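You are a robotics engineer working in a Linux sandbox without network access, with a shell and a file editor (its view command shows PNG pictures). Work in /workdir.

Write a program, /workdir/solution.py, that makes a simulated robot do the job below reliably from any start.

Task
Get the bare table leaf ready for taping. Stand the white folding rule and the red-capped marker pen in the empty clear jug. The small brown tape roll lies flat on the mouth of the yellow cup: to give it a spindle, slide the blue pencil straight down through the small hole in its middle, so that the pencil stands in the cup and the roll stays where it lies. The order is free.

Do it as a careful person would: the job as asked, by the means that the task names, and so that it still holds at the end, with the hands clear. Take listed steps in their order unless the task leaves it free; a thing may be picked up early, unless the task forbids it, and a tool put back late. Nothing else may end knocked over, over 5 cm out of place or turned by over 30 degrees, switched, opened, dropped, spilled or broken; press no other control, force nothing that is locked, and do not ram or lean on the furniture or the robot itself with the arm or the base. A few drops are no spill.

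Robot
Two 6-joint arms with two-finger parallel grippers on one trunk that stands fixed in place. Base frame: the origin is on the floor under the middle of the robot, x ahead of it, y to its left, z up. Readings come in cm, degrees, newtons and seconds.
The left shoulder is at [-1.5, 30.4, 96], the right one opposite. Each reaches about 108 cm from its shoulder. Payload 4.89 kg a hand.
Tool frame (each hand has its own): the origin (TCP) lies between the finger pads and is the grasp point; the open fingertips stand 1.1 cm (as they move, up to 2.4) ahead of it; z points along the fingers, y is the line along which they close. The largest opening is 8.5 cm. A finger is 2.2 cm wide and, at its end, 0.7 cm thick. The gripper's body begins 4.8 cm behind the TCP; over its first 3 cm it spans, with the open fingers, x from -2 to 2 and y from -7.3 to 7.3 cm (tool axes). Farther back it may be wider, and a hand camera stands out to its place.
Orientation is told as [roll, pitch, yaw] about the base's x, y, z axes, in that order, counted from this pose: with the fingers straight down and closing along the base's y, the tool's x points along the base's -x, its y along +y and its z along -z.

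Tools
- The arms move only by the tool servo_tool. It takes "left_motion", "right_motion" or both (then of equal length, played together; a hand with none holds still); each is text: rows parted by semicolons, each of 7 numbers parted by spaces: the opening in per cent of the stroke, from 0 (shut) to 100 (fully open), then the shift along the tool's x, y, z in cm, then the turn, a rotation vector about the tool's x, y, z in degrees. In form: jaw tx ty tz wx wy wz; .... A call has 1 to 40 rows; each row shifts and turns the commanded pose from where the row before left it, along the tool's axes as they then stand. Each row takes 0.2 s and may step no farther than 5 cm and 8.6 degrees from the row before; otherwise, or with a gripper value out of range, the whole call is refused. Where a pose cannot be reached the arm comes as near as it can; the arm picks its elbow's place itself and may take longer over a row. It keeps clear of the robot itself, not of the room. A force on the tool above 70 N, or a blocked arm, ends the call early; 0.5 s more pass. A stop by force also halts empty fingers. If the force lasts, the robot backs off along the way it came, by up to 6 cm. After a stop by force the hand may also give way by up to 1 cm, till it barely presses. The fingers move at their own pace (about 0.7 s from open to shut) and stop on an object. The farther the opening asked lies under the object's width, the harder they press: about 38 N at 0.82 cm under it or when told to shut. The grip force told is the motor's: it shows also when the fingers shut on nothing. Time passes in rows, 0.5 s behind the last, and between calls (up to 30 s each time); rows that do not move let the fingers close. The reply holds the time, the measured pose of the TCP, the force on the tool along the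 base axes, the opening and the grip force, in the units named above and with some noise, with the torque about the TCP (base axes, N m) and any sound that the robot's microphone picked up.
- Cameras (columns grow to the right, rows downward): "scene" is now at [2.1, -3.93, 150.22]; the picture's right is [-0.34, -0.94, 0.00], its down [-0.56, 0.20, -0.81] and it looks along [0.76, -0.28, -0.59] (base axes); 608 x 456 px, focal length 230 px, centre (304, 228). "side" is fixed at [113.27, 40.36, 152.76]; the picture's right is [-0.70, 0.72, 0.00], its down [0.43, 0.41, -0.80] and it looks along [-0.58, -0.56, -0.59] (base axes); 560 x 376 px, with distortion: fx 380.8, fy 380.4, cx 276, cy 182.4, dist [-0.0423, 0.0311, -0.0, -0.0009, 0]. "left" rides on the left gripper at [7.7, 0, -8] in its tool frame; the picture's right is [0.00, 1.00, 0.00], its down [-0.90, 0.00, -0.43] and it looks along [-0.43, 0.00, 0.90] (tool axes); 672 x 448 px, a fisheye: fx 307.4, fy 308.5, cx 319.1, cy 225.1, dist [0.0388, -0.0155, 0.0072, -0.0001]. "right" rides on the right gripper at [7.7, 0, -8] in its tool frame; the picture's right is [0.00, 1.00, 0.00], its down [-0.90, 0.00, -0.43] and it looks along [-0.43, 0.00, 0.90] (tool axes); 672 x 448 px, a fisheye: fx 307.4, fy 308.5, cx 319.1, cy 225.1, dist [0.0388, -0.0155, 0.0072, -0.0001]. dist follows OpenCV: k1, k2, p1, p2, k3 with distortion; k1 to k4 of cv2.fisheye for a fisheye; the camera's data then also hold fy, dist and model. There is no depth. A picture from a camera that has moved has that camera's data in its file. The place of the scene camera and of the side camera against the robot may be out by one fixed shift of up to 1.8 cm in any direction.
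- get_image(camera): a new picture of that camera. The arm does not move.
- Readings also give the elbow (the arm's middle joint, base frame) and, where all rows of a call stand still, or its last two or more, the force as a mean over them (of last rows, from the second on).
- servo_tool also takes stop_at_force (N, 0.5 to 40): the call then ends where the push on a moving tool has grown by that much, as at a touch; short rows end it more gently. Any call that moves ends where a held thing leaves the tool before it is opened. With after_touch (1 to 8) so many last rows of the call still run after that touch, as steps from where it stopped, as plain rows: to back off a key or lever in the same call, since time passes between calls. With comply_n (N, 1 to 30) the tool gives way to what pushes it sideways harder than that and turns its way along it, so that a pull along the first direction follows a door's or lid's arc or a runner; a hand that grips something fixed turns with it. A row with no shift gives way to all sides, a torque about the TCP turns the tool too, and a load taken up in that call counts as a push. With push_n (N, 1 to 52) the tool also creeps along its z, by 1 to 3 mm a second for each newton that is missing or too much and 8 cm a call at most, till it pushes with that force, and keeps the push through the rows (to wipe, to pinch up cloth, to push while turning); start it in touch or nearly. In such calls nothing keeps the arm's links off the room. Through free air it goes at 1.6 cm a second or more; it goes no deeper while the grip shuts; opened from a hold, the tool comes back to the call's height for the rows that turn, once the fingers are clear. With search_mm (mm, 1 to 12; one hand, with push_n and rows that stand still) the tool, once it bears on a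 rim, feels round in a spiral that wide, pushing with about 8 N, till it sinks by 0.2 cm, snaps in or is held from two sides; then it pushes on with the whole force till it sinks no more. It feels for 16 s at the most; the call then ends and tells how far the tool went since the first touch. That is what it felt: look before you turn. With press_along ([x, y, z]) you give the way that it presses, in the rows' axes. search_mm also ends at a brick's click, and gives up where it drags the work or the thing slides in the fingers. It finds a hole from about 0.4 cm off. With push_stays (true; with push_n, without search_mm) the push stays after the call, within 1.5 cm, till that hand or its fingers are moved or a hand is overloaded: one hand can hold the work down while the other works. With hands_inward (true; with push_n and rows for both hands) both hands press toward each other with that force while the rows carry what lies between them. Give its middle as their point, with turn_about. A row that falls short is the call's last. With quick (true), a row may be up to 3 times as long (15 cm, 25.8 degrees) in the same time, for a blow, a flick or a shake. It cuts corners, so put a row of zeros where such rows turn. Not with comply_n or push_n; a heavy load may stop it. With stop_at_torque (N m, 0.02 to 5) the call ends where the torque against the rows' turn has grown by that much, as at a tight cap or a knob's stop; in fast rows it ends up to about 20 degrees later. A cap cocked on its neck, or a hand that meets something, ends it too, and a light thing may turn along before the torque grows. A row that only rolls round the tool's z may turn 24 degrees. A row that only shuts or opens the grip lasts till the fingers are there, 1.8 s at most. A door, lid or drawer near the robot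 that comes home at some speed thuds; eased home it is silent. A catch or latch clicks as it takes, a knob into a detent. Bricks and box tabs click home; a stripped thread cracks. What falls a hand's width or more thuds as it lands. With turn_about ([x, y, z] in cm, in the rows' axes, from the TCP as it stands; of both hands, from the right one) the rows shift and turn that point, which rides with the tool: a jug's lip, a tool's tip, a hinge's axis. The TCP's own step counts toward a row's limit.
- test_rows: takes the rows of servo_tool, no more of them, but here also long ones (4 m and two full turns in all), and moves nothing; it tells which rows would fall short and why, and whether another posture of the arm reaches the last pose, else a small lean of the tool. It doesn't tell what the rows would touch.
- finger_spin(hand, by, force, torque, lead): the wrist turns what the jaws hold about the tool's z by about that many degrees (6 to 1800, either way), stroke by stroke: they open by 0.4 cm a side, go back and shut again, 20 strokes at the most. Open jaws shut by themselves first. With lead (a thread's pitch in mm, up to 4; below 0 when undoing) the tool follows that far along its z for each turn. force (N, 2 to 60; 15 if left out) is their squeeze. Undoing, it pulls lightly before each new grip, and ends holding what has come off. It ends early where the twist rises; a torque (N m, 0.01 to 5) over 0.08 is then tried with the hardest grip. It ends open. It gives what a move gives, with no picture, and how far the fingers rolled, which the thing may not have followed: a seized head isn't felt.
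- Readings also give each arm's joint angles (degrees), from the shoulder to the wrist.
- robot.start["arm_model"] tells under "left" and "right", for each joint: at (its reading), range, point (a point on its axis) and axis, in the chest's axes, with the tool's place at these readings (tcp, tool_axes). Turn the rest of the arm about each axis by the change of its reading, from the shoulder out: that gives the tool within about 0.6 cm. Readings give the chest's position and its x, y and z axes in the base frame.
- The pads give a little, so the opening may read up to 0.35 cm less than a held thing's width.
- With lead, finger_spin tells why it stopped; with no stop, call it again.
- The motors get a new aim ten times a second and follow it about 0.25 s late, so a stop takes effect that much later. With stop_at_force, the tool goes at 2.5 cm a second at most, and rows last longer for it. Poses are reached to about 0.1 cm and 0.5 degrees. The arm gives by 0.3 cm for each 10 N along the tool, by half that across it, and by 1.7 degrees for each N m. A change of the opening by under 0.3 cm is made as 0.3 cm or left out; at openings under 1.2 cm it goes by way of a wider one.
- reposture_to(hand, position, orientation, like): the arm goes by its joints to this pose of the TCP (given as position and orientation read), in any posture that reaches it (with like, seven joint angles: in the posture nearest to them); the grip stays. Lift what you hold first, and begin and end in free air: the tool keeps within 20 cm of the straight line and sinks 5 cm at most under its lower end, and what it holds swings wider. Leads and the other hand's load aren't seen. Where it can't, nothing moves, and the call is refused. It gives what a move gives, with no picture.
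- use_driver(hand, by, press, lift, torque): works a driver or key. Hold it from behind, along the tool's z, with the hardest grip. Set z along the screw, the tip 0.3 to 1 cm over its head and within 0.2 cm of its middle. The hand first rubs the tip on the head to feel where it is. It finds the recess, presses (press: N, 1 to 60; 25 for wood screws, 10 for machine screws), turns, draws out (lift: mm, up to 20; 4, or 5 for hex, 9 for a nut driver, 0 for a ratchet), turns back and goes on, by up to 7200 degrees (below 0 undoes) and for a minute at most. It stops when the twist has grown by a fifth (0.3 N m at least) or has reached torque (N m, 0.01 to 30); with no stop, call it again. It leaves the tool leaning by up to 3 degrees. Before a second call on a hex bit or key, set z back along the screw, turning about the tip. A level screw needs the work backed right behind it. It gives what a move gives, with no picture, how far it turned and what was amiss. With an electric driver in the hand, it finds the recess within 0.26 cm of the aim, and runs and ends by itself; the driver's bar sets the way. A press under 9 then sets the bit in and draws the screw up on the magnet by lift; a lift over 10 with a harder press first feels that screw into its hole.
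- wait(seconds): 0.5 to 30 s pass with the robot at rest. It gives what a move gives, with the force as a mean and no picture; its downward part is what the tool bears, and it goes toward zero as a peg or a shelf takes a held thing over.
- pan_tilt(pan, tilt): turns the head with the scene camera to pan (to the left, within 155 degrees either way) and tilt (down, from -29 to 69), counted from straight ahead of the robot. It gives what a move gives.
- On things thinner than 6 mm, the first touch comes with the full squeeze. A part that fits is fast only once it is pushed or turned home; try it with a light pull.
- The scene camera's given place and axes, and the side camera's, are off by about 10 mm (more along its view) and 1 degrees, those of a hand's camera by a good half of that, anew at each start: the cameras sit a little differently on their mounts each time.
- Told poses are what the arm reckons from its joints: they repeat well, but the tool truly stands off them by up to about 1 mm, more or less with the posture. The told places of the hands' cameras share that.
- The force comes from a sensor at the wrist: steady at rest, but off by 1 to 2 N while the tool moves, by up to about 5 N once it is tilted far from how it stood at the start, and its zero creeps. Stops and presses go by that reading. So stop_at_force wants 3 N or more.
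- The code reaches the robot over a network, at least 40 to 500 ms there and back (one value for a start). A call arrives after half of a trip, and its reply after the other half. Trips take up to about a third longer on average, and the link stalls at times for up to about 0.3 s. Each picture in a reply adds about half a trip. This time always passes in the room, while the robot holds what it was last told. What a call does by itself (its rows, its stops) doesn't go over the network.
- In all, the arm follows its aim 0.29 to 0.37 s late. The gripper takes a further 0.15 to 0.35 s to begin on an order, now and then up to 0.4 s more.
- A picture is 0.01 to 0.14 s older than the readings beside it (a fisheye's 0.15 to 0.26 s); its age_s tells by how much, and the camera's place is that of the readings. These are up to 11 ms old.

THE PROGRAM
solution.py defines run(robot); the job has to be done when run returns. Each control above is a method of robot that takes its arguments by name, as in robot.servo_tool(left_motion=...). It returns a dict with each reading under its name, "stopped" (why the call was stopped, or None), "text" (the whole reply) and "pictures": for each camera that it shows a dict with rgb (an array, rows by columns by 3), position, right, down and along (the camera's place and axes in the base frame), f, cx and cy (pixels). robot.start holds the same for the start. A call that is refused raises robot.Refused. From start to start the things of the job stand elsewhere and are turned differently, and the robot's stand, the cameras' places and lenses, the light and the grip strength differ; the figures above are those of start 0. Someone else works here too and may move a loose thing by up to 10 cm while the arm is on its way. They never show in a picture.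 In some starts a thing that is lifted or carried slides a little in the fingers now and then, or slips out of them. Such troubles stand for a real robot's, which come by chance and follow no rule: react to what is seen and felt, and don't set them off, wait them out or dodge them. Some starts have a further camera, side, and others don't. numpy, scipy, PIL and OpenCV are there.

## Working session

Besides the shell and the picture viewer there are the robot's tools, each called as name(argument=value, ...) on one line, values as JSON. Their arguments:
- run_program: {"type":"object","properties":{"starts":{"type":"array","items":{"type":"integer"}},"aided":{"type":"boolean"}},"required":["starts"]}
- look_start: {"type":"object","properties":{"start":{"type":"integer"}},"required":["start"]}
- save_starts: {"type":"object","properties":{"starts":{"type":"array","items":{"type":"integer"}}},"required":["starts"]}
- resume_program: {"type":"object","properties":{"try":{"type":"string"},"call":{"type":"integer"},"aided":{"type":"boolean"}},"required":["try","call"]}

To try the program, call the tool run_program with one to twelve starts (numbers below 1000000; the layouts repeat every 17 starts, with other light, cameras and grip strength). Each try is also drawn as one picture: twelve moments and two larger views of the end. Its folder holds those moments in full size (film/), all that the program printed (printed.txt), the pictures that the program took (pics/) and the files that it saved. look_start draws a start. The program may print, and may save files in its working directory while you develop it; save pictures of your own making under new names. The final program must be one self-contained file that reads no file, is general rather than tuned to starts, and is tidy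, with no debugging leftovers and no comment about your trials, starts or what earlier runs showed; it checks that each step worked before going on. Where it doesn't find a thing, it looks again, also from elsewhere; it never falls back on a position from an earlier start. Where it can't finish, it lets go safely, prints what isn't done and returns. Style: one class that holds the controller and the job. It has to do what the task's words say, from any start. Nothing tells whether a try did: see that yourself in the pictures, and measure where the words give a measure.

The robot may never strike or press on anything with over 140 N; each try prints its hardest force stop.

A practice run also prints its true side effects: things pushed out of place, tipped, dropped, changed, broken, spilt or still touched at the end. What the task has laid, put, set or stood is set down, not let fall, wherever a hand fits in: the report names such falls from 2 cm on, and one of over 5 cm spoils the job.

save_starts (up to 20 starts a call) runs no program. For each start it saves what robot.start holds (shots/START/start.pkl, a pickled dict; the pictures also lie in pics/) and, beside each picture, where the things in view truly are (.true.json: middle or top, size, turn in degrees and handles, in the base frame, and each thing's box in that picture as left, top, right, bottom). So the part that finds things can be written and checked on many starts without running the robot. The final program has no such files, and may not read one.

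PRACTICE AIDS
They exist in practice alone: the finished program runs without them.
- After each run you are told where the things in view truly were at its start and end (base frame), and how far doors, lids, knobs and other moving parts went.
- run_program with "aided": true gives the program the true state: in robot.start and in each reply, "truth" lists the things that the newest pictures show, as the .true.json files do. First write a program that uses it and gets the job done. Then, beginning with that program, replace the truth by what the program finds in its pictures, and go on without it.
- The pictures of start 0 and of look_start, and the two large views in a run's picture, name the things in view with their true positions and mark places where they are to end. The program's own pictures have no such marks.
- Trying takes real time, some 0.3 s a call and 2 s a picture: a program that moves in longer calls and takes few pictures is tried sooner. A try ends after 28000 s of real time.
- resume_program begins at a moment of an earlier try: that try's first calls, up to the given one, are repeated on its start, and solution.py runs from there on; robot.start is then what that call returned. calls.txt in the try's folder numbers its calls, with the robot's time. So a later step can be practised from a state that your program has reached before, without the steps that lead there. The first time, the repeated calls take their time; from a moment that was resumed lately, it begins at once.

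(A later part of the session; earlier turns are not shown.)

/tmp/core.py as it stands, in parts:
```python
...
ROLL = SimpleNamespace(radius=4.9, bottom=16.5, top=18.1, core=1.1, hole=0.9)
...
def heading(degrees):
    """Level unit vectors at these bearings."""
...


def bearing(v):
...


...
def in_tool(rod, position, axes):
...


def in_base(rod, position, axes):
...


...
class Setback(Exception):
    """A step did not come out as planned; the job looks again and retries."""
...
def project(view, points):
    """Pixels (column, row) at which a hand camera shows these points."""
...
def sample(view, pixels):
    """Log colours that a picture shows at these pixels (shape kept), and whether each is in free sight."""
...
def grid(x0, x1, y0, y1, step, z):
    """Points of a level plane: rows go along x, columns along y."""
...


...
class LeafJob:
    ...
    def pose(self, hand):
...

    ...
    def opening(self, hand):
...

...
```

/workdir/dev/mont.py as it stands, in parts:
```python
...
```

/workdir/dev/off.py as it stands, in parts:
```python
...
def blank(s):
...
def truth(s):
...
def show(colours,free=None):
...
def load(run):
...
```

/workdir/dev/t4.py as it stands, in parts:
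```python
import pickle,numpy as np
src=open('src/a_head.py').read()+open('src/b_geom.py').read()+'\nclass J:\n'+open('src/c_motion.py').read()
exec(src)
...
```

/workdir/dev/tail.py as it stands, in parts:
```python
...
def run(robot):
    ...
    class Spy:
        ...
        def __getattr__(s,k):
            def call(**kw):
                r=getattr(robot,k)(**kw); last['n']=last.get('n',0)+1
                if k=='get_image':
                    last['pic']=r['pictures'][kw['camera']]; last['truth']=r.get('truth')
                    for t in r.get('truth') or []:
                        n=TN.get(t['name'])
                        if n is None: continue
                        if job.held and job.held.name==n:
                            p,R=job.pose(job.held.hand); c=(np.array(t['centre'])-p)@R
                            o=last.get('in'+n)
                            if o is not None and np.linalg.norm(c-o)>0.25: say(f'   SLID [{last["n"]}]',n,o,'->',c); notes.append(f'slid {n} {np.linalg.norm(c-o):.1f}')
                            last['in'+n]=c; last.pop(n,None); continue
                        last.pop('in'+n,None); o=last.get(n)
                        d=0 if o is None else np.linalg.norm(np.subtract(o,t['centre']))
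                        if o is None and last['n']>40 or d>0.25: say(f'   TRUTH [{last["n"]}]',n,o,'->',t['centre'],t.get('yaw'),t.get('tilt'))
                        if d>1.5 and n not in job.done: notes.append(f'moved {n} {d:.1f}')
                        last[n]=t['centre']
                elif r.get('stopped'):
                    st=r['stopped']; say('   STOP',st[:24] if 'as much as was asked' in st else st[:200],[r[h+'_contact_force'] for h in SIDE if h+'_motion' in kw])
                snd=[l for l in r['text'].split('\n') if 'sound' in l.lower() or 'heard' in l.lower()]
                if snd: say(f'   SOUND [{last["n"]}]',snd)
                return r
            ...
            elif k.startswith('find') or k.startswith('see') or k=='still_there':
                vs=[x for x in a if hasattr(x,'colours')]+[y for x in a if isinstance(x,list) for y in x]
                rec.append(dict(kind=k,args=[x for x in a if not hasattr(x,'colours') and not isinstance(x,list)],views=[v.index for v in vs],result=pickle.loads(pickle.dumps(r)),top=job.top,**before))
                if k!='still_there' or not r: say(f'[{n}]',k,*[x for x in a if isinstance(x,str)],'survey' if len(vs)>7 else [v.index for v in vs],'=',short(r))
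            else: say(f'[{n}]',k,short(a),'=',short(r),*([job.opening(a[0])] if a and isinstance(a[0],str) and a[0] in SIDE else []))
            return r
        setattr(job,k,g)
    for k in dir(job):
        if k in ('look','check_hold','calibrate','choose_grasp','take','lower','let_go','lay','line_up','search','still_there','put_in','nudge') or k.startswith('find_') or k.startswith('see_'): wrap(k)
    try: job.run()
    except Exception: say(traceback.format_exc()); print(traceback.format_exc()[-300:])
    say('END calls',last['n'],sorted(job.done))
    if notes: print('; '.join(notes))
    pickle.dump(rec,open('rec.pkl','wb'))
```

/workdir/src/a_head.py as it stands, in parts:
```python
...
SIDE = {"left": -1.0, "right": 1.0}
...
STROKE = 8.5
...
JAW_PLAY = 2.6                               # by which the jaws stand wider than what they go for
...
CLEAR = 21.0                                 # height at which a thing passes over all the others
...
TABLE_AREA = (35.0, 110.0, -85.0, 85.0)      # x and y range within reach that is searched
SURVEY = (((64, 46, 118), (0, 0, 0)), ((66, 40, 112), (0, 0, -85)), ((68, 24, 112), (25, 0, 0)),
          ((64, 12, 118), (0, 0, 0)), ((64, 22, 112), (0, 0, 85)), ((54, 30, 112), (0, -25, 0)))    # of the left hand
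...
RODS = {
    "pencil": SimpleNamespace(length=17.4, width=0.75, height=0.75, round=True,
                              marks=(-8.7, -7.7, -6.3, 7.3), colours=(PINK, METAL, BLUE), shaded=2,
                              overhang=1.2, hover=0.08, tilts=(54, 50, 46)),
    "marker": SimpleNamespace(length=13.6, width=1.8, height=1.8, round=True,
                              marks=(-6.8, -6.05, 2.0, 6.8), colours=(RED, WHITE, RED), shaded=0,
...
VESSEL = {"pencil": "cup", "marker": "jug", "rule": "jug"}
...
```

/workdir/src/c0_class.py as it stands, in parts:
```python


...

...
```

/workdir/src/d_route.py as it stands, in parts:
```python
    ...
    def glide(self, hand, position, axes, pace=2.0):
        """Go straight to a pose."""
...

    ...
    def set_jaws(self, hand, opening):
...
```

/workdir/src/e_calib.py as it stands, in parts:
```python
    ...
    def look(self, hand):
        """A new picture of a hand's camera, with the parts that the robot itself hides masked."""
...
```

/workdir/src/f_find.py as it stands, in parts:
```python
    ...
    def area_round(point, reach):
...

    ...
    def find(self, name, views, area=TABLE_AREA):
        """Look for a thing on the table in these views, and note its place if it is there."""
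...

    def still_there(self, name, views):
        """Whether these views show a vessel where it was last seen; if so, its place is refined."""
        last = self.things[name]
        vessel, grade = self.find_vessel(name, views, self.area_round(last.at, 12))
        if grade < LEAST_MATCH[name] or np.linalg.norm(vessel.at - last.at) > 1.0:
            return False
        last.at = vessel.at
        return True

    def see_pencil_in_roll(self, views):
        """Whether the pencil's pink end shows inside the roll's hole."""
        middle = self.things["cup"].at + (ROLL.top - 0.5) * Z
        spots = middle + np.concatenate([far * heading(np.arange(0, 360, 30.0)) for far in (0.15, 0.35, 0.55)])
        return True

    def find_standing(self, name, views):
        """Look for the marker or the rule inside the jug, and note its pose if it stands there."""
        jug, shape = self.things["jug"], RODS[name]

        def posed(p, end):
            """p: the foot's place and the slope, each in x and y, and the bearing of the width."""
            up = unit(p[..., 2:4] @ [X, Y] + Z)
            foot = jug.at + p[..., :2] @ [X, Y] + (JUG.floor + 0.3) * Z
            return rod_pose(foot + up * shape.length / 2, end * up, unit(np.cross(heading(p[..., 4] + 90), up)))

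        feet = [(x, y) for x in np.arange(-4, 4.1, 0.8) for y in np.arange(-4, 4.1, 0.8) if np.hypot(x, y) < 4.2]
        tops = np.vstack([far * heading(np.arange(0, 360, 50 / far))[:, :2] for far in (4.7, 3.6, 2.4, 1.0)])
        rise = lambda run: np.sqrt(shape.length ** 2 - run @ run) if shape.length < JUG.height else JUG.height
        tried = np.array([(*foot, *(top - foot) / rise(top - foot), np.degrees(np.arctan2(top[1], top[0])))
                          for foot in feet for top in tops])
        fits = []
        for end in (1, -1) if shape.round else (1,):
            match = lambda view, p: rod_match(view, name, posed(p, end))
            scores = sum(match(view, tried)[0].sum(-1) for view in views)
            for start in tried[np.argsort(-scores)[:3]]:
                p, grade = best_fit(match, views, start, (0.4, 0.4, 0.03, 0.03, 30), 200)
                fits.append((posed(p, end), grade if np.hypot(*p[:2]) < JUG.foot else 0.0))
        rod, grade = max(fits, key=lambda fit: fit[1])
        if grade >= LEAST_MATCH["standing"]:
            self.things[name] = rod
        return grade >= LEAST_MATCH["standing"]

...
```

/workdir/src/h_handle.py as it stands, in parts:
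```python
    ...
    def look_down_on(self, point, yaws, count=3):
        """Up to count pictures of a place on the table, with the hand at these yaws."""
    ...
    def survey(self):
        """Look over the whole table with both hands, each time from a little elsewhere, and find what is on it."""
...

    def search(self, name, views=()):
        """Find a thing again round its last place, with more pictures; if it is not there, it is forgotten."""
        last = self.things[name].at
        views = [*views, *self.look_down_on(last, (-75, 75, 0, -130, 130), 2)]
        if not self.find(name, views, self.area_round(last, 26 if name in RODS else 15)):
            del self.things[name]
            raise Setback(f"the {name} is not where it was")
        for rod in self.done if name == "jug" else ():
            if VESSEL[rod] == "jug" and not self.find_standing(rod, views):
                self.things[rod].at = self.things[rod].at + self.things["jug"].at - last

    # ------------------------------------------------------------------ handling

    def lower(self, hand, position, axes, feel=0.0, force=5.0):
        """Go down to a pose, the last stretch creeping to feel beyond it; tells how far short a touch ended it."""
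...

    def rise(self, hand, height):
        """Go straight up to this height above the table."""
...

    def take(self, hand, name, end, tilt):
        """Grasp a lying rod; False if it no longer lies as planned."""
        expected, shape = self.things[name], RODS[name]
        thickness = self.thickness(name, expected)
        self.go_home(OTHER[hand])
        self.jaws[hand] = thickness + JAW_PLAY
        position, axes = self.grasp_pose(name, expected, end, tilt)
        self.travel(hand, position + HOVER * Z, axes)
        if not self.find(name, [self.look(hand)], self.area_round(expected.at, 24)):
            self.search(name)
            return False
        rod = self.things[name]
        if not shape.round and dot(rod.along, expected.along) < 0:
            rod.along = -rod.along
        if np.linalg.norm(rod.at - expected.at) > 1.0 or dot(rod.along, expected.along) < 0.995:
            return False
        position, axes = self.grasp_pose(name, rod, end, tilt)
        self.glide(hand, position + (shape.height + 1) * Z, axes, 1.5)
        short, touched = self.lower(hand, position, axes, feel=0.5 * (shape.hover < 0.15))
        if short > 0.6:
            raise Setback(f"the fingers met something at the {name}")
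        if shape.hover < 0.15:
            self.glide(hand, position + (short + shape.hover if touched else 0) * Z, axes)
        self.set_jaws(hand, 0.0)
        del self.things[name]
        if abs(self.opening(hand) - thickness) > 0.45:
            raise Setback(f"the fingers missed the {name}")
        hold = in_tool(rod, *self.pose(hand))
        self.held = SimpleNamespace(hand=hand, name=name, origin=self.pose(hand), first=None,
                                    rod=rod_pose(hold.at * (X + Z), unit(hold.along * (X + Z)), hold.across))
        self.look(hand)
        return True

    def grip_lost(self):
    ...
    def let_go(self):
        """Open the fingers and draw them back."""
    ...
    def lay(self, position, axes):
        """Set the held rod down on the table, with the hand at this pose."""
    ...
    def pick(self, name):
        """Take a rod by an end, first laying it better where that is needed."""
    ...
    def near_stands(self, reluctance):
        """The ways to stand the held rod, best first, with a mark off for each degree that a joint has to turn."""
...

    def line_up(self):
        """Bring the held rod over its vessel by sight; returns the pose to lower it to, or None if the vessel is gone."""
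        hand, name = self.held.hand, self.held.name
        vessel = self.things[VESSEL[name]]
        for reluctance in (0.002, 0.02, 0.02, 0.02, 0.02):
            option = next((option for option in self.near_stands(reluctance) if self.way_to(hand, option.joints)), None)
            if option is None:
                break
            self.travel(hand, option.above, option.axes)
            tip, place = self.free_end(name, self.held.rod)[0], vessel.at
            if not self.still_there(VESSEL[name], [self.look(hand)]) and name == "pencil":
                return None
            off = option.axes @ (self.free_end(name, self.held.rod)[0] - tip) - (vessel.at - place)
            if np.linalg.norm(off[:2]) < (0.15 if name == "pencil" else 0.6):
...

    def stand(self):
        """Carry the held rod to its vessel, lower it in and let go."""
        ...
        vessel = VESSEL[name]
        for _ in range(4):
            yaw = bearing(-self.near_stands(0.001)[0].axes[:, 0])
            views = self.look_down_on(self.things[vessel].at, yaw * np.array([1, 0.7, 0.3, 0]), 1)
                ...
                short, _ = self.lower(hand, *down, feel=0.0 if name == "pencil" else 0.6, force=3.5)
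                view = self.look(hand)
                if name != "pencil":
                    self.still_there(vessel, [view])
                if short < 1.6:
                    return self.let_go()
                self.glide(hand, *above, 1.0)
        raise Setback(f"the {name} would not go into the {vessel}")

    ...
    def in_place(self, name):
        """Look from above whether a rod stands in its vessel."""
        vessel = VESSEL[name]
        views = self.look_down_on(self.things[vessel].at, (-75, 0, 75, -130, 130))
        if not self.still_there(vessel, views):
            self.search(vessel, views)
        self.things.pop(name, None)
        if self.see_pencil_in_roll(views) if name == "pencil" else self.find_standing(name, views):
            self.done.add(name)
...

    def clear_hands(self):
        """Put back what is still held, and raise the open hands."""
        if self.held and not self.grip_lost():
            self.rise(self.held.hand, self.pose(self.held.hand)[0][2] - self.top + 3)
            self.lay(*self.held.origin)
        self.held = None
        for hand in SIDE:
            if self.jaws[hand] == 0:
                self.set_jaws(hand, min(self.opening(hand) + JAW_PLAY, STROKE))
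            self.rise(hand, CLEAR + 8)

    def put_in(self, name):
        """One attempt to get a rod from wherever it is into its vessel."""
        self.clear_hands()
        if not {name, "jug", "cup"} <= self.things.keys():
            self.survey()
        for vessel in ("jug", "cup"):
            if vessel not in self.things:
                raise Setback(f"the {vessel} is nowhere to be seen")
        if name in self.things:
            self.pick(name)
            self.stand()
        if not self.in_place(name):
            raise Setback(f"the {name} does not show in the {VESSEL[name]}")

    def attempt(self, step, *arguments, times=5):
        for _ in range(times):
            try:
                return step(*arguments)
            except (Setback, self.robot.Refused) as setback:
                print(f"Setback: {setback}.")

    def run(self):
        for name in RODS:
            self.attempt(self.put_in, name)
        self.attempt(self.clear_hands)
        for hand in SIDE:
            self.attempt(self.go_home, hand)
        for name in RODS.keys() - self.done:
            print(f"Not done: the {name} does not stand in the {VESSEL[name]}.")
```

```bash
cd /workdir; for s in 4 5; do echo == $s; tail -n +7 runs/010_start$s/log.txt | grep -v "lower\|let_go\|STOP stopped in row [0-9]* (.\{3,6\} \[\|find_vessel\|put_in\|find_lying.*survey" | cut -c1-150; done; grep -h "SLID" runs/010_start7/log.txt
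```

```text
== 4
  69.8 [38] choose_grasp (pencil) = (left, -1, 54, None)
  99.7 [42] find_lying pencil [12] = ({at=[51.99 29.51 82.37] along=[-0.46 -0.89 0.00]}, 0.82)
 114.1 [49] find_held [13] = ({at=[3.55 0.08 8.20] along=[0.59 0.02 0.81]}, 0.59)
 114.1 [38] take (left, pencil, -1, 54) = True 0.76
 120.1 [52] find_held [14] = ({at=[3.56 0.07 8.21] along=[0.59 0.02 0.81]}, 0.58)
 126.3    SLID [55] pencil [3.49 0.12 7.99] -> [3.27 0.07 8.17]
 126.3 [55] find_held [15] = ({at=[3.36 -0.07 8.28] along=[0.56 0.00 0.83]}, 0.73)
 131.3 [58] find_held [16] = ({at=[3.28 -0.07 8.28] along=[0.56 -0.00 0.83]}, 0.67)
 134.6 [61] find_held [17] = ({at=[3.28 -0.07 8.29] along=[0.56 -0.00 0.83]}, 0.67)
 134.6 [55] line_up () = ([58.57 13.46 103.05], M)
 144.5 [64] find_held [18] = ({at=[3.34 -0.14 8.30] along=[0.56 -0.00 0.83]}, -0.00)
 157.0    TRUTH [69] pencil None -> [60.2, 15.1, 91.0] -172.0 88
 167.9 [75] see_pencil_in_roll [19, 20, 21] = True
 167.9 [75] choose_grasp (marker) = (right, 1, 50, None)
 179.4 [79] find_lying marker [22] = ({at=[57.52 -7.39 82.90] along=[-0.44 0.90 0.00]}, 0.66)
 189.4 [84] find_held [23] = ({at=[2.65 0.12 6.14] along=[-0.62 0.02 -0.78]}, 0.62)
 189.4 [75] take (right, marker, 1, 50) = True 2.04
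 189.4    STOP stopped in row 10 (right hand): the held thing left the tool; the commanded pose is now the measured one [[0.9, -1.9, -1.5]]
 189.4    SOUND [85] ['heard: thud']
 207.4    TRUTH [91] marker None -> [57.6, -7.2, 82.9] 116.0 0
 269.4 [125] choose_grasp (marker) = (right, 1, 50, None)
 290.7 [128] find_lying marker [36] = ({at=[57.35 -7.25 82.90] along=[-0.43 0.90 0.00]}, 0.65)
 300.7 [133] find_held [37] = ({at=[2.73 0.16 6.15] along=[-0.63 0.02 -0.78]}, 0.64)
 300.7 [125] take (right, marker, 1, 50) = True 2.04
 306.6 [136] find_held [38] = ({at=[2.76 0.14 6.21] along=[-0.62 0.02 -0.78]}, 0.57)
 314.6 [139] find_held [39] = ({at=[2.82 -0.01 6.23] along=[-0.63 0.02 -0.78]}, 0.65)
 319.6 [142] find_held [40] = ({at=[2.70 0.16 6.12] along=[-0.63 0.00 -0.78]}, 0.51)
 319.6 [139] line_up () = ([72.87 -30.84 95.76], M)
 334.0 [146] find_held [41] = ({at=[2.73 0.15 6.18] along=[-0.62 0.00 -0.78]}, 0.53)
 346.4    TRUTH [151] marker None -> [73.2, -30.4, 89.0] 29.0 69
 357.2 [157] find_standing marker [42, 43, 44] = True
 357.2 [157] choose_grasp (rule) = (right, -1, 50, None)
 370.5 [160] find_lying rule [45] = ({at=[59.47 -59.59 83.70] along=[0.98 0.18 0.00]}, 0.83)
 380.8 [165] find_held_rule [46] = ({at=[4.79 0.00 7.55] along=[0.64 0.00 0.77]}, 1.00)
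 380.8 [157] take (right, rule, -1, 50) = True 1.68
 380.8    STOP stopped in row 6 (right hand): the held thing left the tool; the commanded pose is now the measured one [[2.1, 0.8, -0.7]]
 401.5    TRUTH [172] rule None -> [59.3, -59.7, 83.7] 10.0 0
 464.0 [206] choose_grasp (rule) = (right, -1, 50, None)
 482.3 [209] find_lying rule [59] = ({at=[59.35 -59.68 83.70] along=[0.98 0.18 0.00]}, 0.84)
 492.6 [214] find_held_rule [60] = ({at=[4.96 0.00 7.45] along=[0.65 0.00 0.76]}, 1.00)
 492.6 [206] take (right, rule, -1, 50) = True 1.68
 499.9 [217] find_held_rule [61] = ({at=[4.96 0.00 7.31] along=[0.63 0.00 0.78]}, 0.82)
 510.0 [220] find_held_rule [62] = ({at=[5.08 0.00 7.48] along=[0.65 0.00 0.76]}, 0.54)
 517.7 [223] find_held_rule [63] = ({at=[4.99 0.00 7.49] along=[0.65 0.00 0.76]}, 0.53)
 517.7 [223] still_there jug [63] = False
 517.7 [220] line_up () = ([66.57 -31.24 103.00], M)
 531.6    SLID [227] rule [4.97 0.04 7.45] -> [5.1  0.   7.66]
 531.6 [227] find_held_rule [64] = ({at=[5.12 0.00 7.64] along=[0.65 0.00 0.76]}, 0.51)
 543.4    TRUTH [232] rule None -> [67.0, -32.3, 94.2] 11.0 90
 554.2 [238] find_standing rule [65, 66, 67] = True
 560.1 END calls 239 ['marker', 'pencil', 'rule']
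== 5
  70.8 [38] choose_grasp (pencil) = (left, -1, 54, None)
 101.3 [42] find_lying pencil [12] = ({at=[78.16 46.03 82.46] along=[0.13 -0.99 0.00]}, 0.83)
 116.3 [49] find_held [13] = ({at=[3.51 0.13 8.23] along=[0.58 0.00 0.82]}, 0.77)
 116.3 [38] take (left, pencil, -1, 54) = True 0.76
 122.3 [52] find_held [14] = ({at=[3.52 0.10 8.26] along=[0.58 0.00 0.82]}, 0.72)
 132.1 [55] find_held [15] = ({at=[3.42 -0.03 8.11] along=[0.58 0.01 0.82]}, 0.76)
 137.7 [58] find_held [16] = ({at=[3.38 -0.05 8.04] along=[0.58 0.00 0.82]}, 0.63)
 137.7 [55] line_up () = ([56.68 23.65 103.12], M)
 147.5 [61] find_held [17] = ({at=[3.41 0.09 8.07] along=[0.58 0.02 0.82]}, 0.03)
 160.6    TRUTH [66] pencil None -> [58.1, 24.9, 91.0] -176.0 90
 171.6 [72] see_pencil_in_roll [18, 19, 20] = True
 171.6 [72] choose_grasp (marker) = (left, -1, 0, {at=[77.65 15.40 82.98] along=[0.00 1.00 0.00]})
 179.6 [75] find_lying marker [21] = ({at=[77.69 15.43 82.98] along=[-0.83 0.56 0.00]}, 0.67)
 190.0 [80] find_held [22] = ({at=[-0.04 -0.09 1.79] along=[1.00 -0.01 -0.03]}, 0.40)
 190.0 [72] take (left, marker, -1, 0) = True 1.67
 208.3 [81] lay ([77.65 15.40 84.72], M) = None
 208.3 [86] choose_grasp (marker) = (left, 1, 50, None)
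 217.2    TRUTH [89] marker None -> [77.8, 15.5, 82.9] 90.0 0
 217.2 [89] find_lying marker [23] = ({at=[77.61 15.36 82.98] along=[0.00 1.00 0.00]}, 0.71)
 227.5 [94] find_held [24] = ({at=[2.70 0.06 6.08] along=[-0.62 0.03 -0.78]}, 0.73)
 227.5 [86] take (left, marker, 1, 50) = True 2.05
 227.5    STOP stopped in row 10 (left hand): the held thing left the tool; the commanded pose is now the measured one [[0.6, -1.6, -0.5]]
 227.5    SOUND [95] ['heard: thud']
 242.9    TRUTH [100] marker None -> [77.7, 15.1, 82.9] 90.0 0
 305.6 [134] choose_grasp (marker) = (left, 1, 50, None)
 329.8 [138] find_lying marker [37] = ({at=[77.51 15.01 82.98] along=[0.01 1.00 0.00]}, 0.68)
 340.1 [143] find_held [38] = ({at=[2.68 0.08 5.95] along=[-0.63 0.03 -0.78]}, 0.73)
 340.1 [134] take (left, marker, 1, 50) = True 2.05
 340.1    STOP stopped in row 5 (left hand): the held thing left the tool; the commanded pose is now the measured one [[1.0, -1.2, -0.6]]
 355.4    TRUTH [149] marker None -> [77.6, 15.2, 82.9] 89.0 0
 418.3 [183] choose_grasp (marker) = (left, 1, 50, None)
 441.6 [187] find_lying marker [51] = ({at=[77.45 15.09 82.98] along=[0.01 1.00 0.00]}, 0.73)
 451.9 [192] find_held [52] = ({at=[2.68 0.13 6.14] along=[-0.62 0.02 -0.79]}, 0.74)
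 451.9 [183] take (left, marker, 1, 50) = True 2.01
 451.9    STOP stopped in row 10 (left hand): the held thing left the tool; the commanded pose is now the measured one [[0.9, -1.0, -0.9]]
 467.6    TRUTH [198] marker None -> [77.6, 15.1, 82.9] 89.0 0
 530.4 [232] choose_grasp (marker) = (left, 1, 50, None)
 554.2 [236] find_lying marker [65] = ({at=[77.41 14.94 82.98] along=[0.01 1.00 0.00]}, 0.71)
 564.6 [241] find_held [66] = ({at=[2.72 0.05 6.11] along=[-0.62 0.03 -0.78]}, 0.73)
 564.6 [232] take (left, marker, 1, 50) = True 2.05
 564.6    STOP stopped in row 11 (left hand): the held thing left the tool; the commanded pose is now the measured one [[1.6, -1.2, -0.9]]
 579.9    TRUTH [247] marker None -> [76.3, 19.7, 82.9] 99.0 18
 642.5 [281] choose_grasp (marker) = (left, 1, 50, None)
 665.4 [285] find_lying marker [79] = ({at=[76.16 19.58 82.98] along=[-0.16 0.99 0.00]}, 0.71)
 675.8 [290] find_held [80] = ({at=[2.77 0.13 6.16] along=[-0.63 -0.01 -0.78]}, 0.70)
 675.8 [281] take (left, marker, 1, 50) = True 1.94
 681.9 [293] find_held [81] = ({at=[2.78 0.16 6.20] along=[-0.62 -0.01 -0.78]}, 0.58)
 690.6 [296] find_held [82] = ({at=[2.63 -0.09 5.96] along=[-0.63 0.01 -0.77]}, 0.49)
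 695.4 [299] find_held [83] = ({at=[2.63 -0.15 6.01] along=[-0.63 0.01 -0.77]}, 0.45)
 695.4 [296] line_up () = ([78.75 -4.56 95.62], M)
 708.7 [303] find_held [84] = ({at=[2.59 -0.13 6.00] along=[-0.64 0.01 -0.77]}, 0.52)
 726.0    TRUTH [309] marker None -> [79.5, -4.8, 89.1] -18.0 79
 731.6 [312] find_standing marker [85, 86] = True
 731.6 [312] choose_grasp (rule) = (right, -1, 50, None)
 742.3 [315] find_lying rule [87] = ({at=[68.18 -24.68 83.78] along=[0.03 1.00 0.00]}, 0.89)
 753.4 [320] find_held_rule [88] = ({at=[4.87 0.00 7.50] along=[0.64 0.00 0.77]}, 1.00)
 753.4 [312] take (right, rule, -1, 50) = True 1.71
 760.7 [323] find_held_rule [89] = ({at=[4.87 0.00 7.50] along=[0.64 0.00 0.77]}, 0.95)
 770.6 [326] find_held_rule [90] = ({at=[4.95 0.00 7.49] along=[0.65 0.00 0.76]}, 0.56)
 776.9 [329] find_held_rule [91] = ({at=[4.87 0.00 7.50] along=[0.64 0.00 0.77]}, 0.84)
 776.9 [329] still_there jug [91] = False
 776.9 [326] line_up () = ([75.34 0.41 103.02], M)
 792.1 [333] find_held_rule [92] = ({at=[4.92 0.00 7.45] along=[0.65 0.00 0.76]}, 0.87)
 792.1 [333] still_there jug [92] = False
 804.5    TRUTH [338] rule None -> [76.7, 0.1, 94.2] -86.0 90
 810.0 [341] find_standing rule [93, 94] = True
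 816.1 END calls 342 ['marker', 'pencil', 'rule']
 148.6    SLID [68] pencil [3.64 0.07 8.42] -> [ 3.37 -0.01  8.5 ]
 225.4    SLID [103] marker [2.67 0.19 5.94] -> [2.5  0.1  6.16]
 312.1    SLID [139] rule [ 4.94 -0.01  7.61] -> [4.75 0.04 7.99]
```

```bash
cd /workdir; sed -n '92,98p' runs/010_start5/calls.txt | cut -c1-260; cat > /tmp/v.py <<'E'
import sys; sys.path.insert(0,'/workdir/dev')
from off import *
ims=[]
for run,idx in (('010_start5',(24,38,80,81)),('010_start4',(23,37,38,46))):
    V,E=load(run)
    for i in idx:
        v=V[i]; im=np.ascontiguousarray(v.rgb[...,::-1]); 
        ims.append(cv2.resize(im[150:400,235:405],None,fx=2,fy=2,interpolation=cv2.INTER_CUBIC))
cv2.imwrite('/tmp/a.png',np.vstack([np.hstack(ims[:4]),np.hstack(ims[4:])]))
E
python3 /tmp/v.py
```

```text
92 226.2 s servo_tool
93 227.5 s wait
94 227.9 s get_image
95 230.9 s servo_tool
96 233.7 s servo_tool
97 237.1 s servo_tool
98 241.5 s servo_tool
```

View /tmp/a.png

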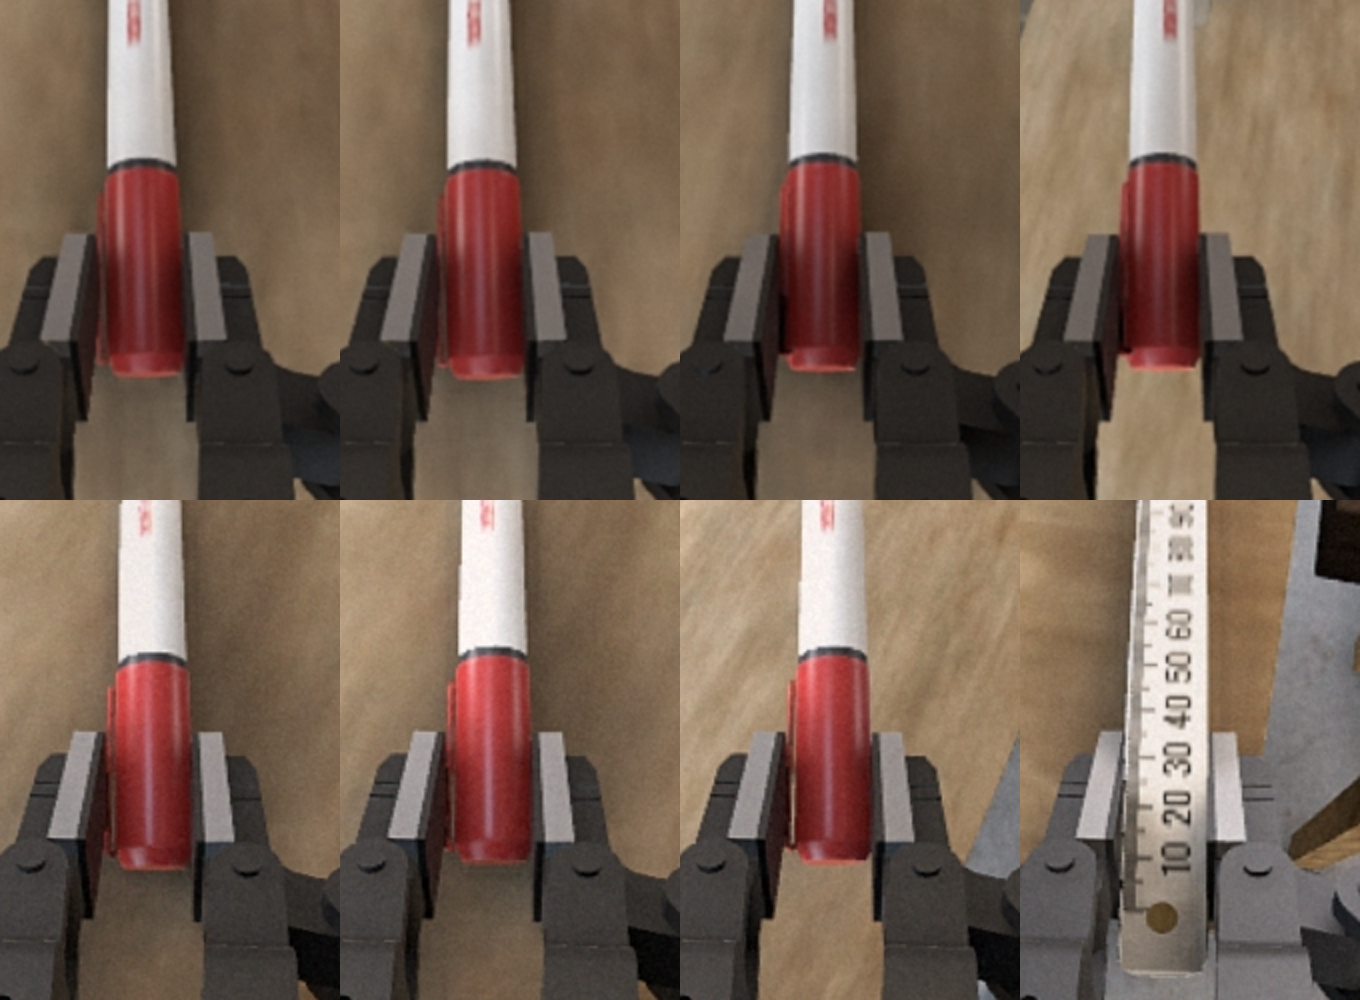

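```bash
cd /workdir; cat > solution.py <<'E'
import numpy as np
from scipy.spatial.transform import Rotation
def run(robot):
    s=robot.start; h='left'
    R=Rotation.from_euler('xyz',s[h+'_orientation'],degrees=True).as_matrix()@np.diag([-1.,1,-1])
    up=R.T@[0,0,1.]
    for k in range(12):
        r=robot.servo_tool(**{h+'_motion':'0 %f %f %f 0 0 0'%tuple(1.5*up)})
        t=[t for t in robot.get_image(camera=h).get('truth') or [] if t['name']=='marker pen']
        print(k,r[h+'_position'][2],r[h+'_gripper_width'],r[h+'_grip_force'],t and (t[0]['centre'],t[0]['tilt']),(r['stopped'] or '')[30:60],'thud' in r['text'])
        if r[h+'_gripper_width']<1: break
E
```

```text
(no output)
```

resume_program(try="010_start5", call=93, aided=true)

```text
start 5: the program ran to its end; ended at 238 s after 12 calls; force stops 0; side effects: none; picture: runs/011_start5/film.png
truly, at the start (base frame, cm): marker pen middle [77.7, 15.6, 82.9], turned 147.0 degrees; measuring jug middle [76.8, -2.5, 89.2], turned 87.0 degrees; folding rule middle [68.2, -24.7, 83.7], turned 88.0 degrees; pencil middle [78.2, 46.2, 82.4], turned -83.0 degrees; wetting cup middle [58.1, 24.9, 90.3], turned 38.0 degrees; small tape roll middle [58.1, 24.9, 99.3], turned 38.0 degrees
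truly, at the end (base frame, cm): marker pen middle [77.7, 15.6, 82.9], turned 90.0 degrees; measuring jug middle [76.8, -2.5, 89.2], turned 87.0 degrees; folding rule middle [68.2, -24.7, 83.7], turned 88.0 degrees; pencil middle [58.1, 24.9, 91.0], turned -176.0 degrees; wetting cup middle [58.1, 24.9, 90.3], turned 38.0 degrees; small tape roll middle [58.1, 24.9, 99.3], turned 38.0 degrees; long veneer piece middle [100.6, 14.2, 82.1], turned 90.0 degrees; short veneer piece middle [101.3, 39.6, 82.1], turned 90.0 degrees; long veneer strip middle [93.2, -5.9, 82.1], turned 90.0 degrees; veneer piece middle [108.8, 24.4, 82.1], turned 90.0 degrees; veneer strip middle [112.7, 24.4, 82.1], turned 90.0 degrees; long veneer piece middle [109.1, 0.4, 82.1], turned 90.0 degrees; short veneer piece middle [109.6, 42.3, 82.1], turned 90.0 degrees; veneer piece middle [116.3, 14.2, 82.1], turned 90.0 degrees; mouldy veneer piece middle [100.4, -12.6, 82.1], turned 90.0 degrees; short veneer piece middle [101.2, 55.9, 82.1], turned 90.0 degrees
0 86.2 2.05 34.0 ([77.7, 15.5, 84.4], 1)  False
1 87.67 2.05 34.8 ([77.7, 15.5, 85.9], 1)  False
2 89.23 2.05 34.7 ([77.7, 15.5, 87.5], 1)  False
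3 90.65 2.05 35.2 ([77.7, 15.5, 88.9], 1)  False
4 92.24 2.05 34.6 ([77.7, 15.5, 90.5], 1)  False
5 93.74 0.0 27.9 ([77.7, 15.6, 82.9], 0) the held thing left the tool;  True
```

```bash
cd /workdir; cat > /tmp/v.py <<'E'
import sys; sys.path.insert(0,'/workdir/dev')
from off import *
rows=[]
for s in (0,3,4,5,6,7):
    V,E=load(f'010_start{s}'); e=[e for e in E if e['kind']=='see_pencil_in_roll'][0]; cup=e['things']['cup'].at
    before=[e2 for e2 in E if e2['kind']=='find_vessel' and e2['args'][0]=='cup' and len(e2['views'])==1][0]['views']
    ims=[]
    for i in before+(e['views']*2)[:3]:
        v=V[i]; P=grid(cup[0]-2.5,cup[0]+2.49,cup[1]-2.5,cup[1]+2.49,0.05,cup[2]+ROLL.top)
        ims.append(show(sample(v,project(v,P))[0]))
    rows.append(np.vstack(ims))
cv2.imwrite('/tmp/a.png',cv2.resize(np.hstack(rows),None,fx=1.5,fy=1.5))
E
python3 /tmp/v.py
```

```text
(no output)
```

View /tmp/a.png

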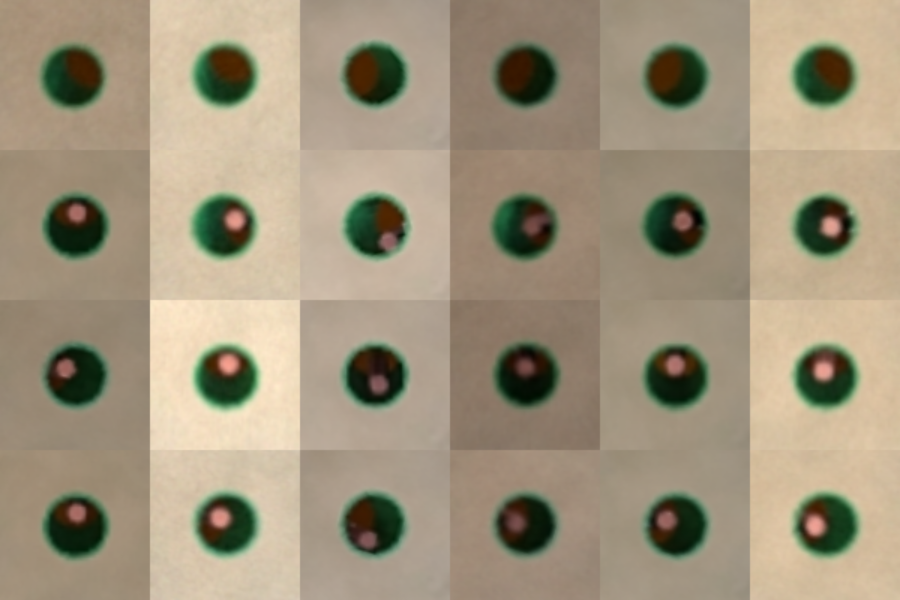

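```bash
cd /workdir; python3 - <<'E'
s=open('src/f_find.py').read()
a=s.index('    def see_pencil_in_roll('); b=s.index('    def find_standing(')
s=s[:a]+'''    def see_pencil_in_roll(self, views):
        """Whether the pencil's pink end shows in the roll's hole: an empty one is dark in either red or blue."""
        middle, out = self.things["cup"].at + ROLL.top * Z, heading(np.arange(0, 360, 20.0))
        lightest = []
        for view in views:
            hole = sample(view, project(view, middle + np.multiply.outer((0.1, 0.3, 0.5, 0.7), out)))[0]
            face = np.median(sample(view, project(view, middle + 2.5 * out))[0], 0)
            lightest.append((hole - face)[..., ::2].min(-1).max())
        self.dbg = lightest
        return np.median(lightest) > -0.8

'''+s[b:]
open('src/f_find.py','w').write(s)
E
cat > /tmp/t.py <<'E'
import sys; sys.path.insert(0,'/workdir/dev')
from off import *
for run in ['009_start1','009_start4']+[f'010_start{s}' for s in (0,3,4,5,6,7)]:
    V,E=load(run); e=[e for e in E if e['kind']=='see_pencil_in_roll'][0]; j=blank(0); j.things=e['things']
    before=[e2 for e2 in E if e2['kind']=='find_vessel' and e2['args'][0]=='cup' and len(e2['views'])==1][0]['views']
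    j.see_pencil_in_roll([V[i] for i in before+e['views']]); print(run,np.array(j.dbg),end=' | jug: ')
    for e in E:
        if e['kind']=='find_vessel' and e['args'][0]=='jug' and len(e['views'])<8:
            t=V[e['views'][0]].truth.get('measuring jug')
            if t is None: print('?',end=' '); continue
            at=np.array(t['centre'])-1.45*heading(np.float64(t['yaw']))
            print('%s%.2f/%.1f'%('*'*(len(e['views'])>1),e['result'][1],np.linalg.norm((at-e['result'][0].at)[:2])),end=' ')
    print()
E
python3 /tmp/t.py
```

```text
009_start1 [-1.64 -0.19 -0.46 -0.34] | jug: 0.40/0.1 0.40/0.3 *0.45/0.0 0.59/0.1 0.10/10.3 *0.37/0.0 
009_start4 [-1.48 -0.44 -0.29 -0.46] | jug: 0.35/0.3 0.26/0.2 *0.44/0.1 
010_start0 [-1.45 -0.13 -0.16] | jug: 0.44/0.2 0.49/0.1 0.27/0.2 *0.48/0.2 0.60/0.3 0.10/6.1 0.28/0.2 *0.43/0.1 
010_start3 [-1.45 -0.17 -0.26 -0.2 ] | jug: 0.46/0.2 0.38/0.2 0.18/0.2 *0.55/0.2 0.44/0.1 0.11/17.1 0.38/0.2 *0.53/0.2 
010_start4 [-1.51 -0.36 -0.44 -0.44] | jug: 0.49/0.3 0.62/0.2 0.36/0.1 *0.51/0.2 0.34/0.2 0.20/4.9 0.25/0.1 *0.47/0.2 
010_start5 [-1.83 -0.42 -0.3  -0.39] | jug: 0.30/0.0 0.45/0.1 0.33/0.1 *0.58/0.2 0.45/0.1 0.16/9.0 0.20/1.8 *0.43/0.2 
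010_start6 [-1.61 -0.17 -0.12 -0.27] | jug: 0.37/0.1 0.29/0.4 0.28/0.3 *0.52/0.2 0.31/0.2 0.10/9.1 0.36/0.1 *0.49/0.2 
010_start7 [-1.48 -0.   -0.08 -0.07] | jug: 0.58/0.1 0.43/0.3 0.29/0.1 *0.54/0.0 0.59/0.0 0.08/6.1 0.64/0.0 0.29/0.2 *0.51/0.0 
```

```bash
cd /workdir; python3 - <<'E'
def sub(f,a,b,n=1):
    s=open(f).read(); assert s.count(a)>=1,(f,a); open(f,'w').write(s.replace(a,b) if n==0 else s.replace(a,b,n))
sub('src/f_find.py','''        self.dbg = lightest
        return np.median(lightest) > -0.8''','''        return np.median(lightest) > -0.9''')
sub('src/f_find.py','''def still_there(self, name, views):''','''def still_there(self, name, views, within=1.0):''')
sub('src/f_find.py','''vessel.at - last.at) > 1.0:''','''vessel.at - last.at) > within:''')
sub('src/c0_class.py','''        self.held = None ''','''        self.lost = {}                       # where each rod that has to be found again went missing
        self.held = None ''')
s=open('src/h_handle.py').read()
a=s.index('    def search('); b=s.index('    # ------------------------------------------------------------------ handling')
s=s[:a]+'''    def check_vessel(self, name, views):
        """Whether a vessel is still in its place in these views; if not, it is found again with further pictures."""
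        if self.still_there(name, views):
            return True
        last = self.things[name].at
        views = views + self.look_down_on(last, ROUND_YAWS, 2)
        if not self.find(name, views, self.area_round(last, 15)):
            del self.things[name]
            raise Setback(f"the {name} is not where it was")
        for rod in self.done & self.things.keys() if name == "jug" else ():
            if not self.find_standing(rod, views):
                self.things[rod].at = self.things[rod].at + self.things["jug"].at - last
        return False

    def lose(self, name, how):
        """Forget a rod's pose, and give the setback that tells of it."""
        self.lost[name] = self.things.pop(name).at
        return Setback(f"the {name} {how}")

    def locate(self, name):
        """Find a rod: near the place where it went missing, in its vessel, or anywhere on the table."""
        if name in self.lost:
            point = self.lost.pop(name)
            if self.find(name, self.look_down_on(point, ROUND_YAWS, 2), self.area_round(point, 26)):
                return
        if not (VESSEL[name] in self.things and self.in_place(name)):
            self.survey()

'''+s[b:]
s=s.replace('''            self.search(name)
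            return False
''','''            raise self.lose(name, "is not where it was")
''')
s=s.replace('''        del self.things[name]
        if abs(self.opening(hand) - thickness) > 0.45:
            raise Setback(f"the fingers missed the {name}")
        hold = in_tool(rod, *self.pose(hand))''','''        if abs(self.opening(hand) - thickness) > 0.45:
            raise self.lose(name, "is not between the fingers")
        hold = in_tool(self.things.pop(name), *self.pose(hand))''')
s=s.replace('''            raise Setback(f"the fingers met something at the {name}")''','''            raise self.lose(name, "could not be reached: the fingers met something")''')
s=s.replace('''            if not self.still_there(VESSEL[name], [self.look(hand)]) and name == "pencil":
                return None
''','''            view = self.look(hand)
            if sure and name != "pencil" or name == "rule":      # the rule's length puts the jug out of the picture
                pass
            elif not self.still_there(VESSEL[name], [view]):
                return None
''')
s=s.replace('def line_up(self):','def line_up(self, sure):')
a=s.index('        for _ in range(4):\n            yaw ='); b=s.index('        raise Setback(f"the {name} would not')
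s=s[:a]+'''        for again in range(5):
            yaw = bearing(-self.near_stands(0.001)[0].axes[:, 0])
            views = self.look_down_on(self.things[vessel].at, yaw * np.array([1, 0.7, 0.3, 0]), 1)
            sure = self.check_vessel(vessel, views) and again > 0
            down = self.line_up(sure)
            if down is not None:
                above = self.pose(hand)
                short, _ = self.lower(hand, *down, feel=0.0 if name == "pencil" else 0.6, force=3.5)
                view = self.look(hand)
                if short < 1.6 and (self.still_there(vessel, [view], 2.5) or sure or name == "pencil"):
                    return self.let_go()
                self.glide(hand, *above, 1.0)
'''+s[b:]
s=s.replace('''        views = self.look_down_on(self.things[vessel].at, (-75, 0, 75, -130, 130))
        if not self.still_there(vessel, views):
            self.search(vessel, views)
        self.things.pop(name, None)
''','''        views = self.look_down_on(self.things[vessel].at, ROUND_YAWS)
        self.check_vessel(vessel, views)
''')
a=s.index('    def clear_hands(')
s=s[:a]+'''    def clear_hands(self):
        """Put back what is still held, and raise the open hands."""
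        if self.held and not self.grip_lost():
            self.rise(self.held.hand, self.pose(self.held.hand)[0][2] - self.top + 3)
            self.lay(*self.held.origin)
        if self.held:
            self.lost[self.held.name] = in_base(self.held.rod, *self.pose(self.held.hand)).at
            self.held = None
        for hand in SIDE:
            if self.jaws[hand] == 0:
                self.set_jaws(hand, min(self.opening(hand) + JAW_PLAY, STROKE))
            self.rise(hand, CLEAR + 8)

    def put_in(self, name):
        """One attempt to get a rod from wherever it is into its vessel."""
        self.clear_hands()
        if not {"jug", "cup"} <= self.things.keys():
            self.survey()
        elif name not in self.things:
            self.locate(name)
        if name in self.done:
            return
        for thing in ("jug", "cup", name):
            if thing not in self.things:
                raise Setback(f"the {thing} is nowhere to be seen")
        self.pick(name)
        self.stand()
        if not self.in_place(name):
            raise self.lose(name, f"does not show in the {VESSEL[name]}")

    def attempt(self, step, *arguments):
        """Run a step; tells whether it went through."""
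        try:
            step(*arguments)
            return True
        except (Setback, self.robot.Refused) as setback:
            print(f"Setback: {str(setback)[:75]}.")
            return False

    def run(self):
        for name in RODS:
            most_surveys = self.surveys + 4
            for _ in range(ATTEMPTS):
                if name not in self.done and self.surveys < most_surveys:
                    self.attempt(self.put_in, name)
        any(self.attempt(self.clear_hands) for _ in range(3))
        for hand in SIDE:
            self.attempt(self.go_home, hand)
        for name in RODS.keys() - self.done:
            print(f"Not done: the {name} does not stand in the {VESSEL[name]}.")
'''
open('src/h_handle.py','w').write(s)
sub('src/a_head.py','''SURVEY = (''','''ATTEMPTS = 14                                # for each rod
ROUND_YAWS = (-75, 0, 75, -130, 130)         # of a hand that looks down on a place
SURVEY = (''')
sub('dev/tail.py',"'search',","'check_vessel','locate',")
sub('dev/tail.py',"np.linalg.norm(c-o)>0.25","np.linalg.norm(c-o)>0.45")
E
bash dev/build.sh
```

```text
(no output)
```

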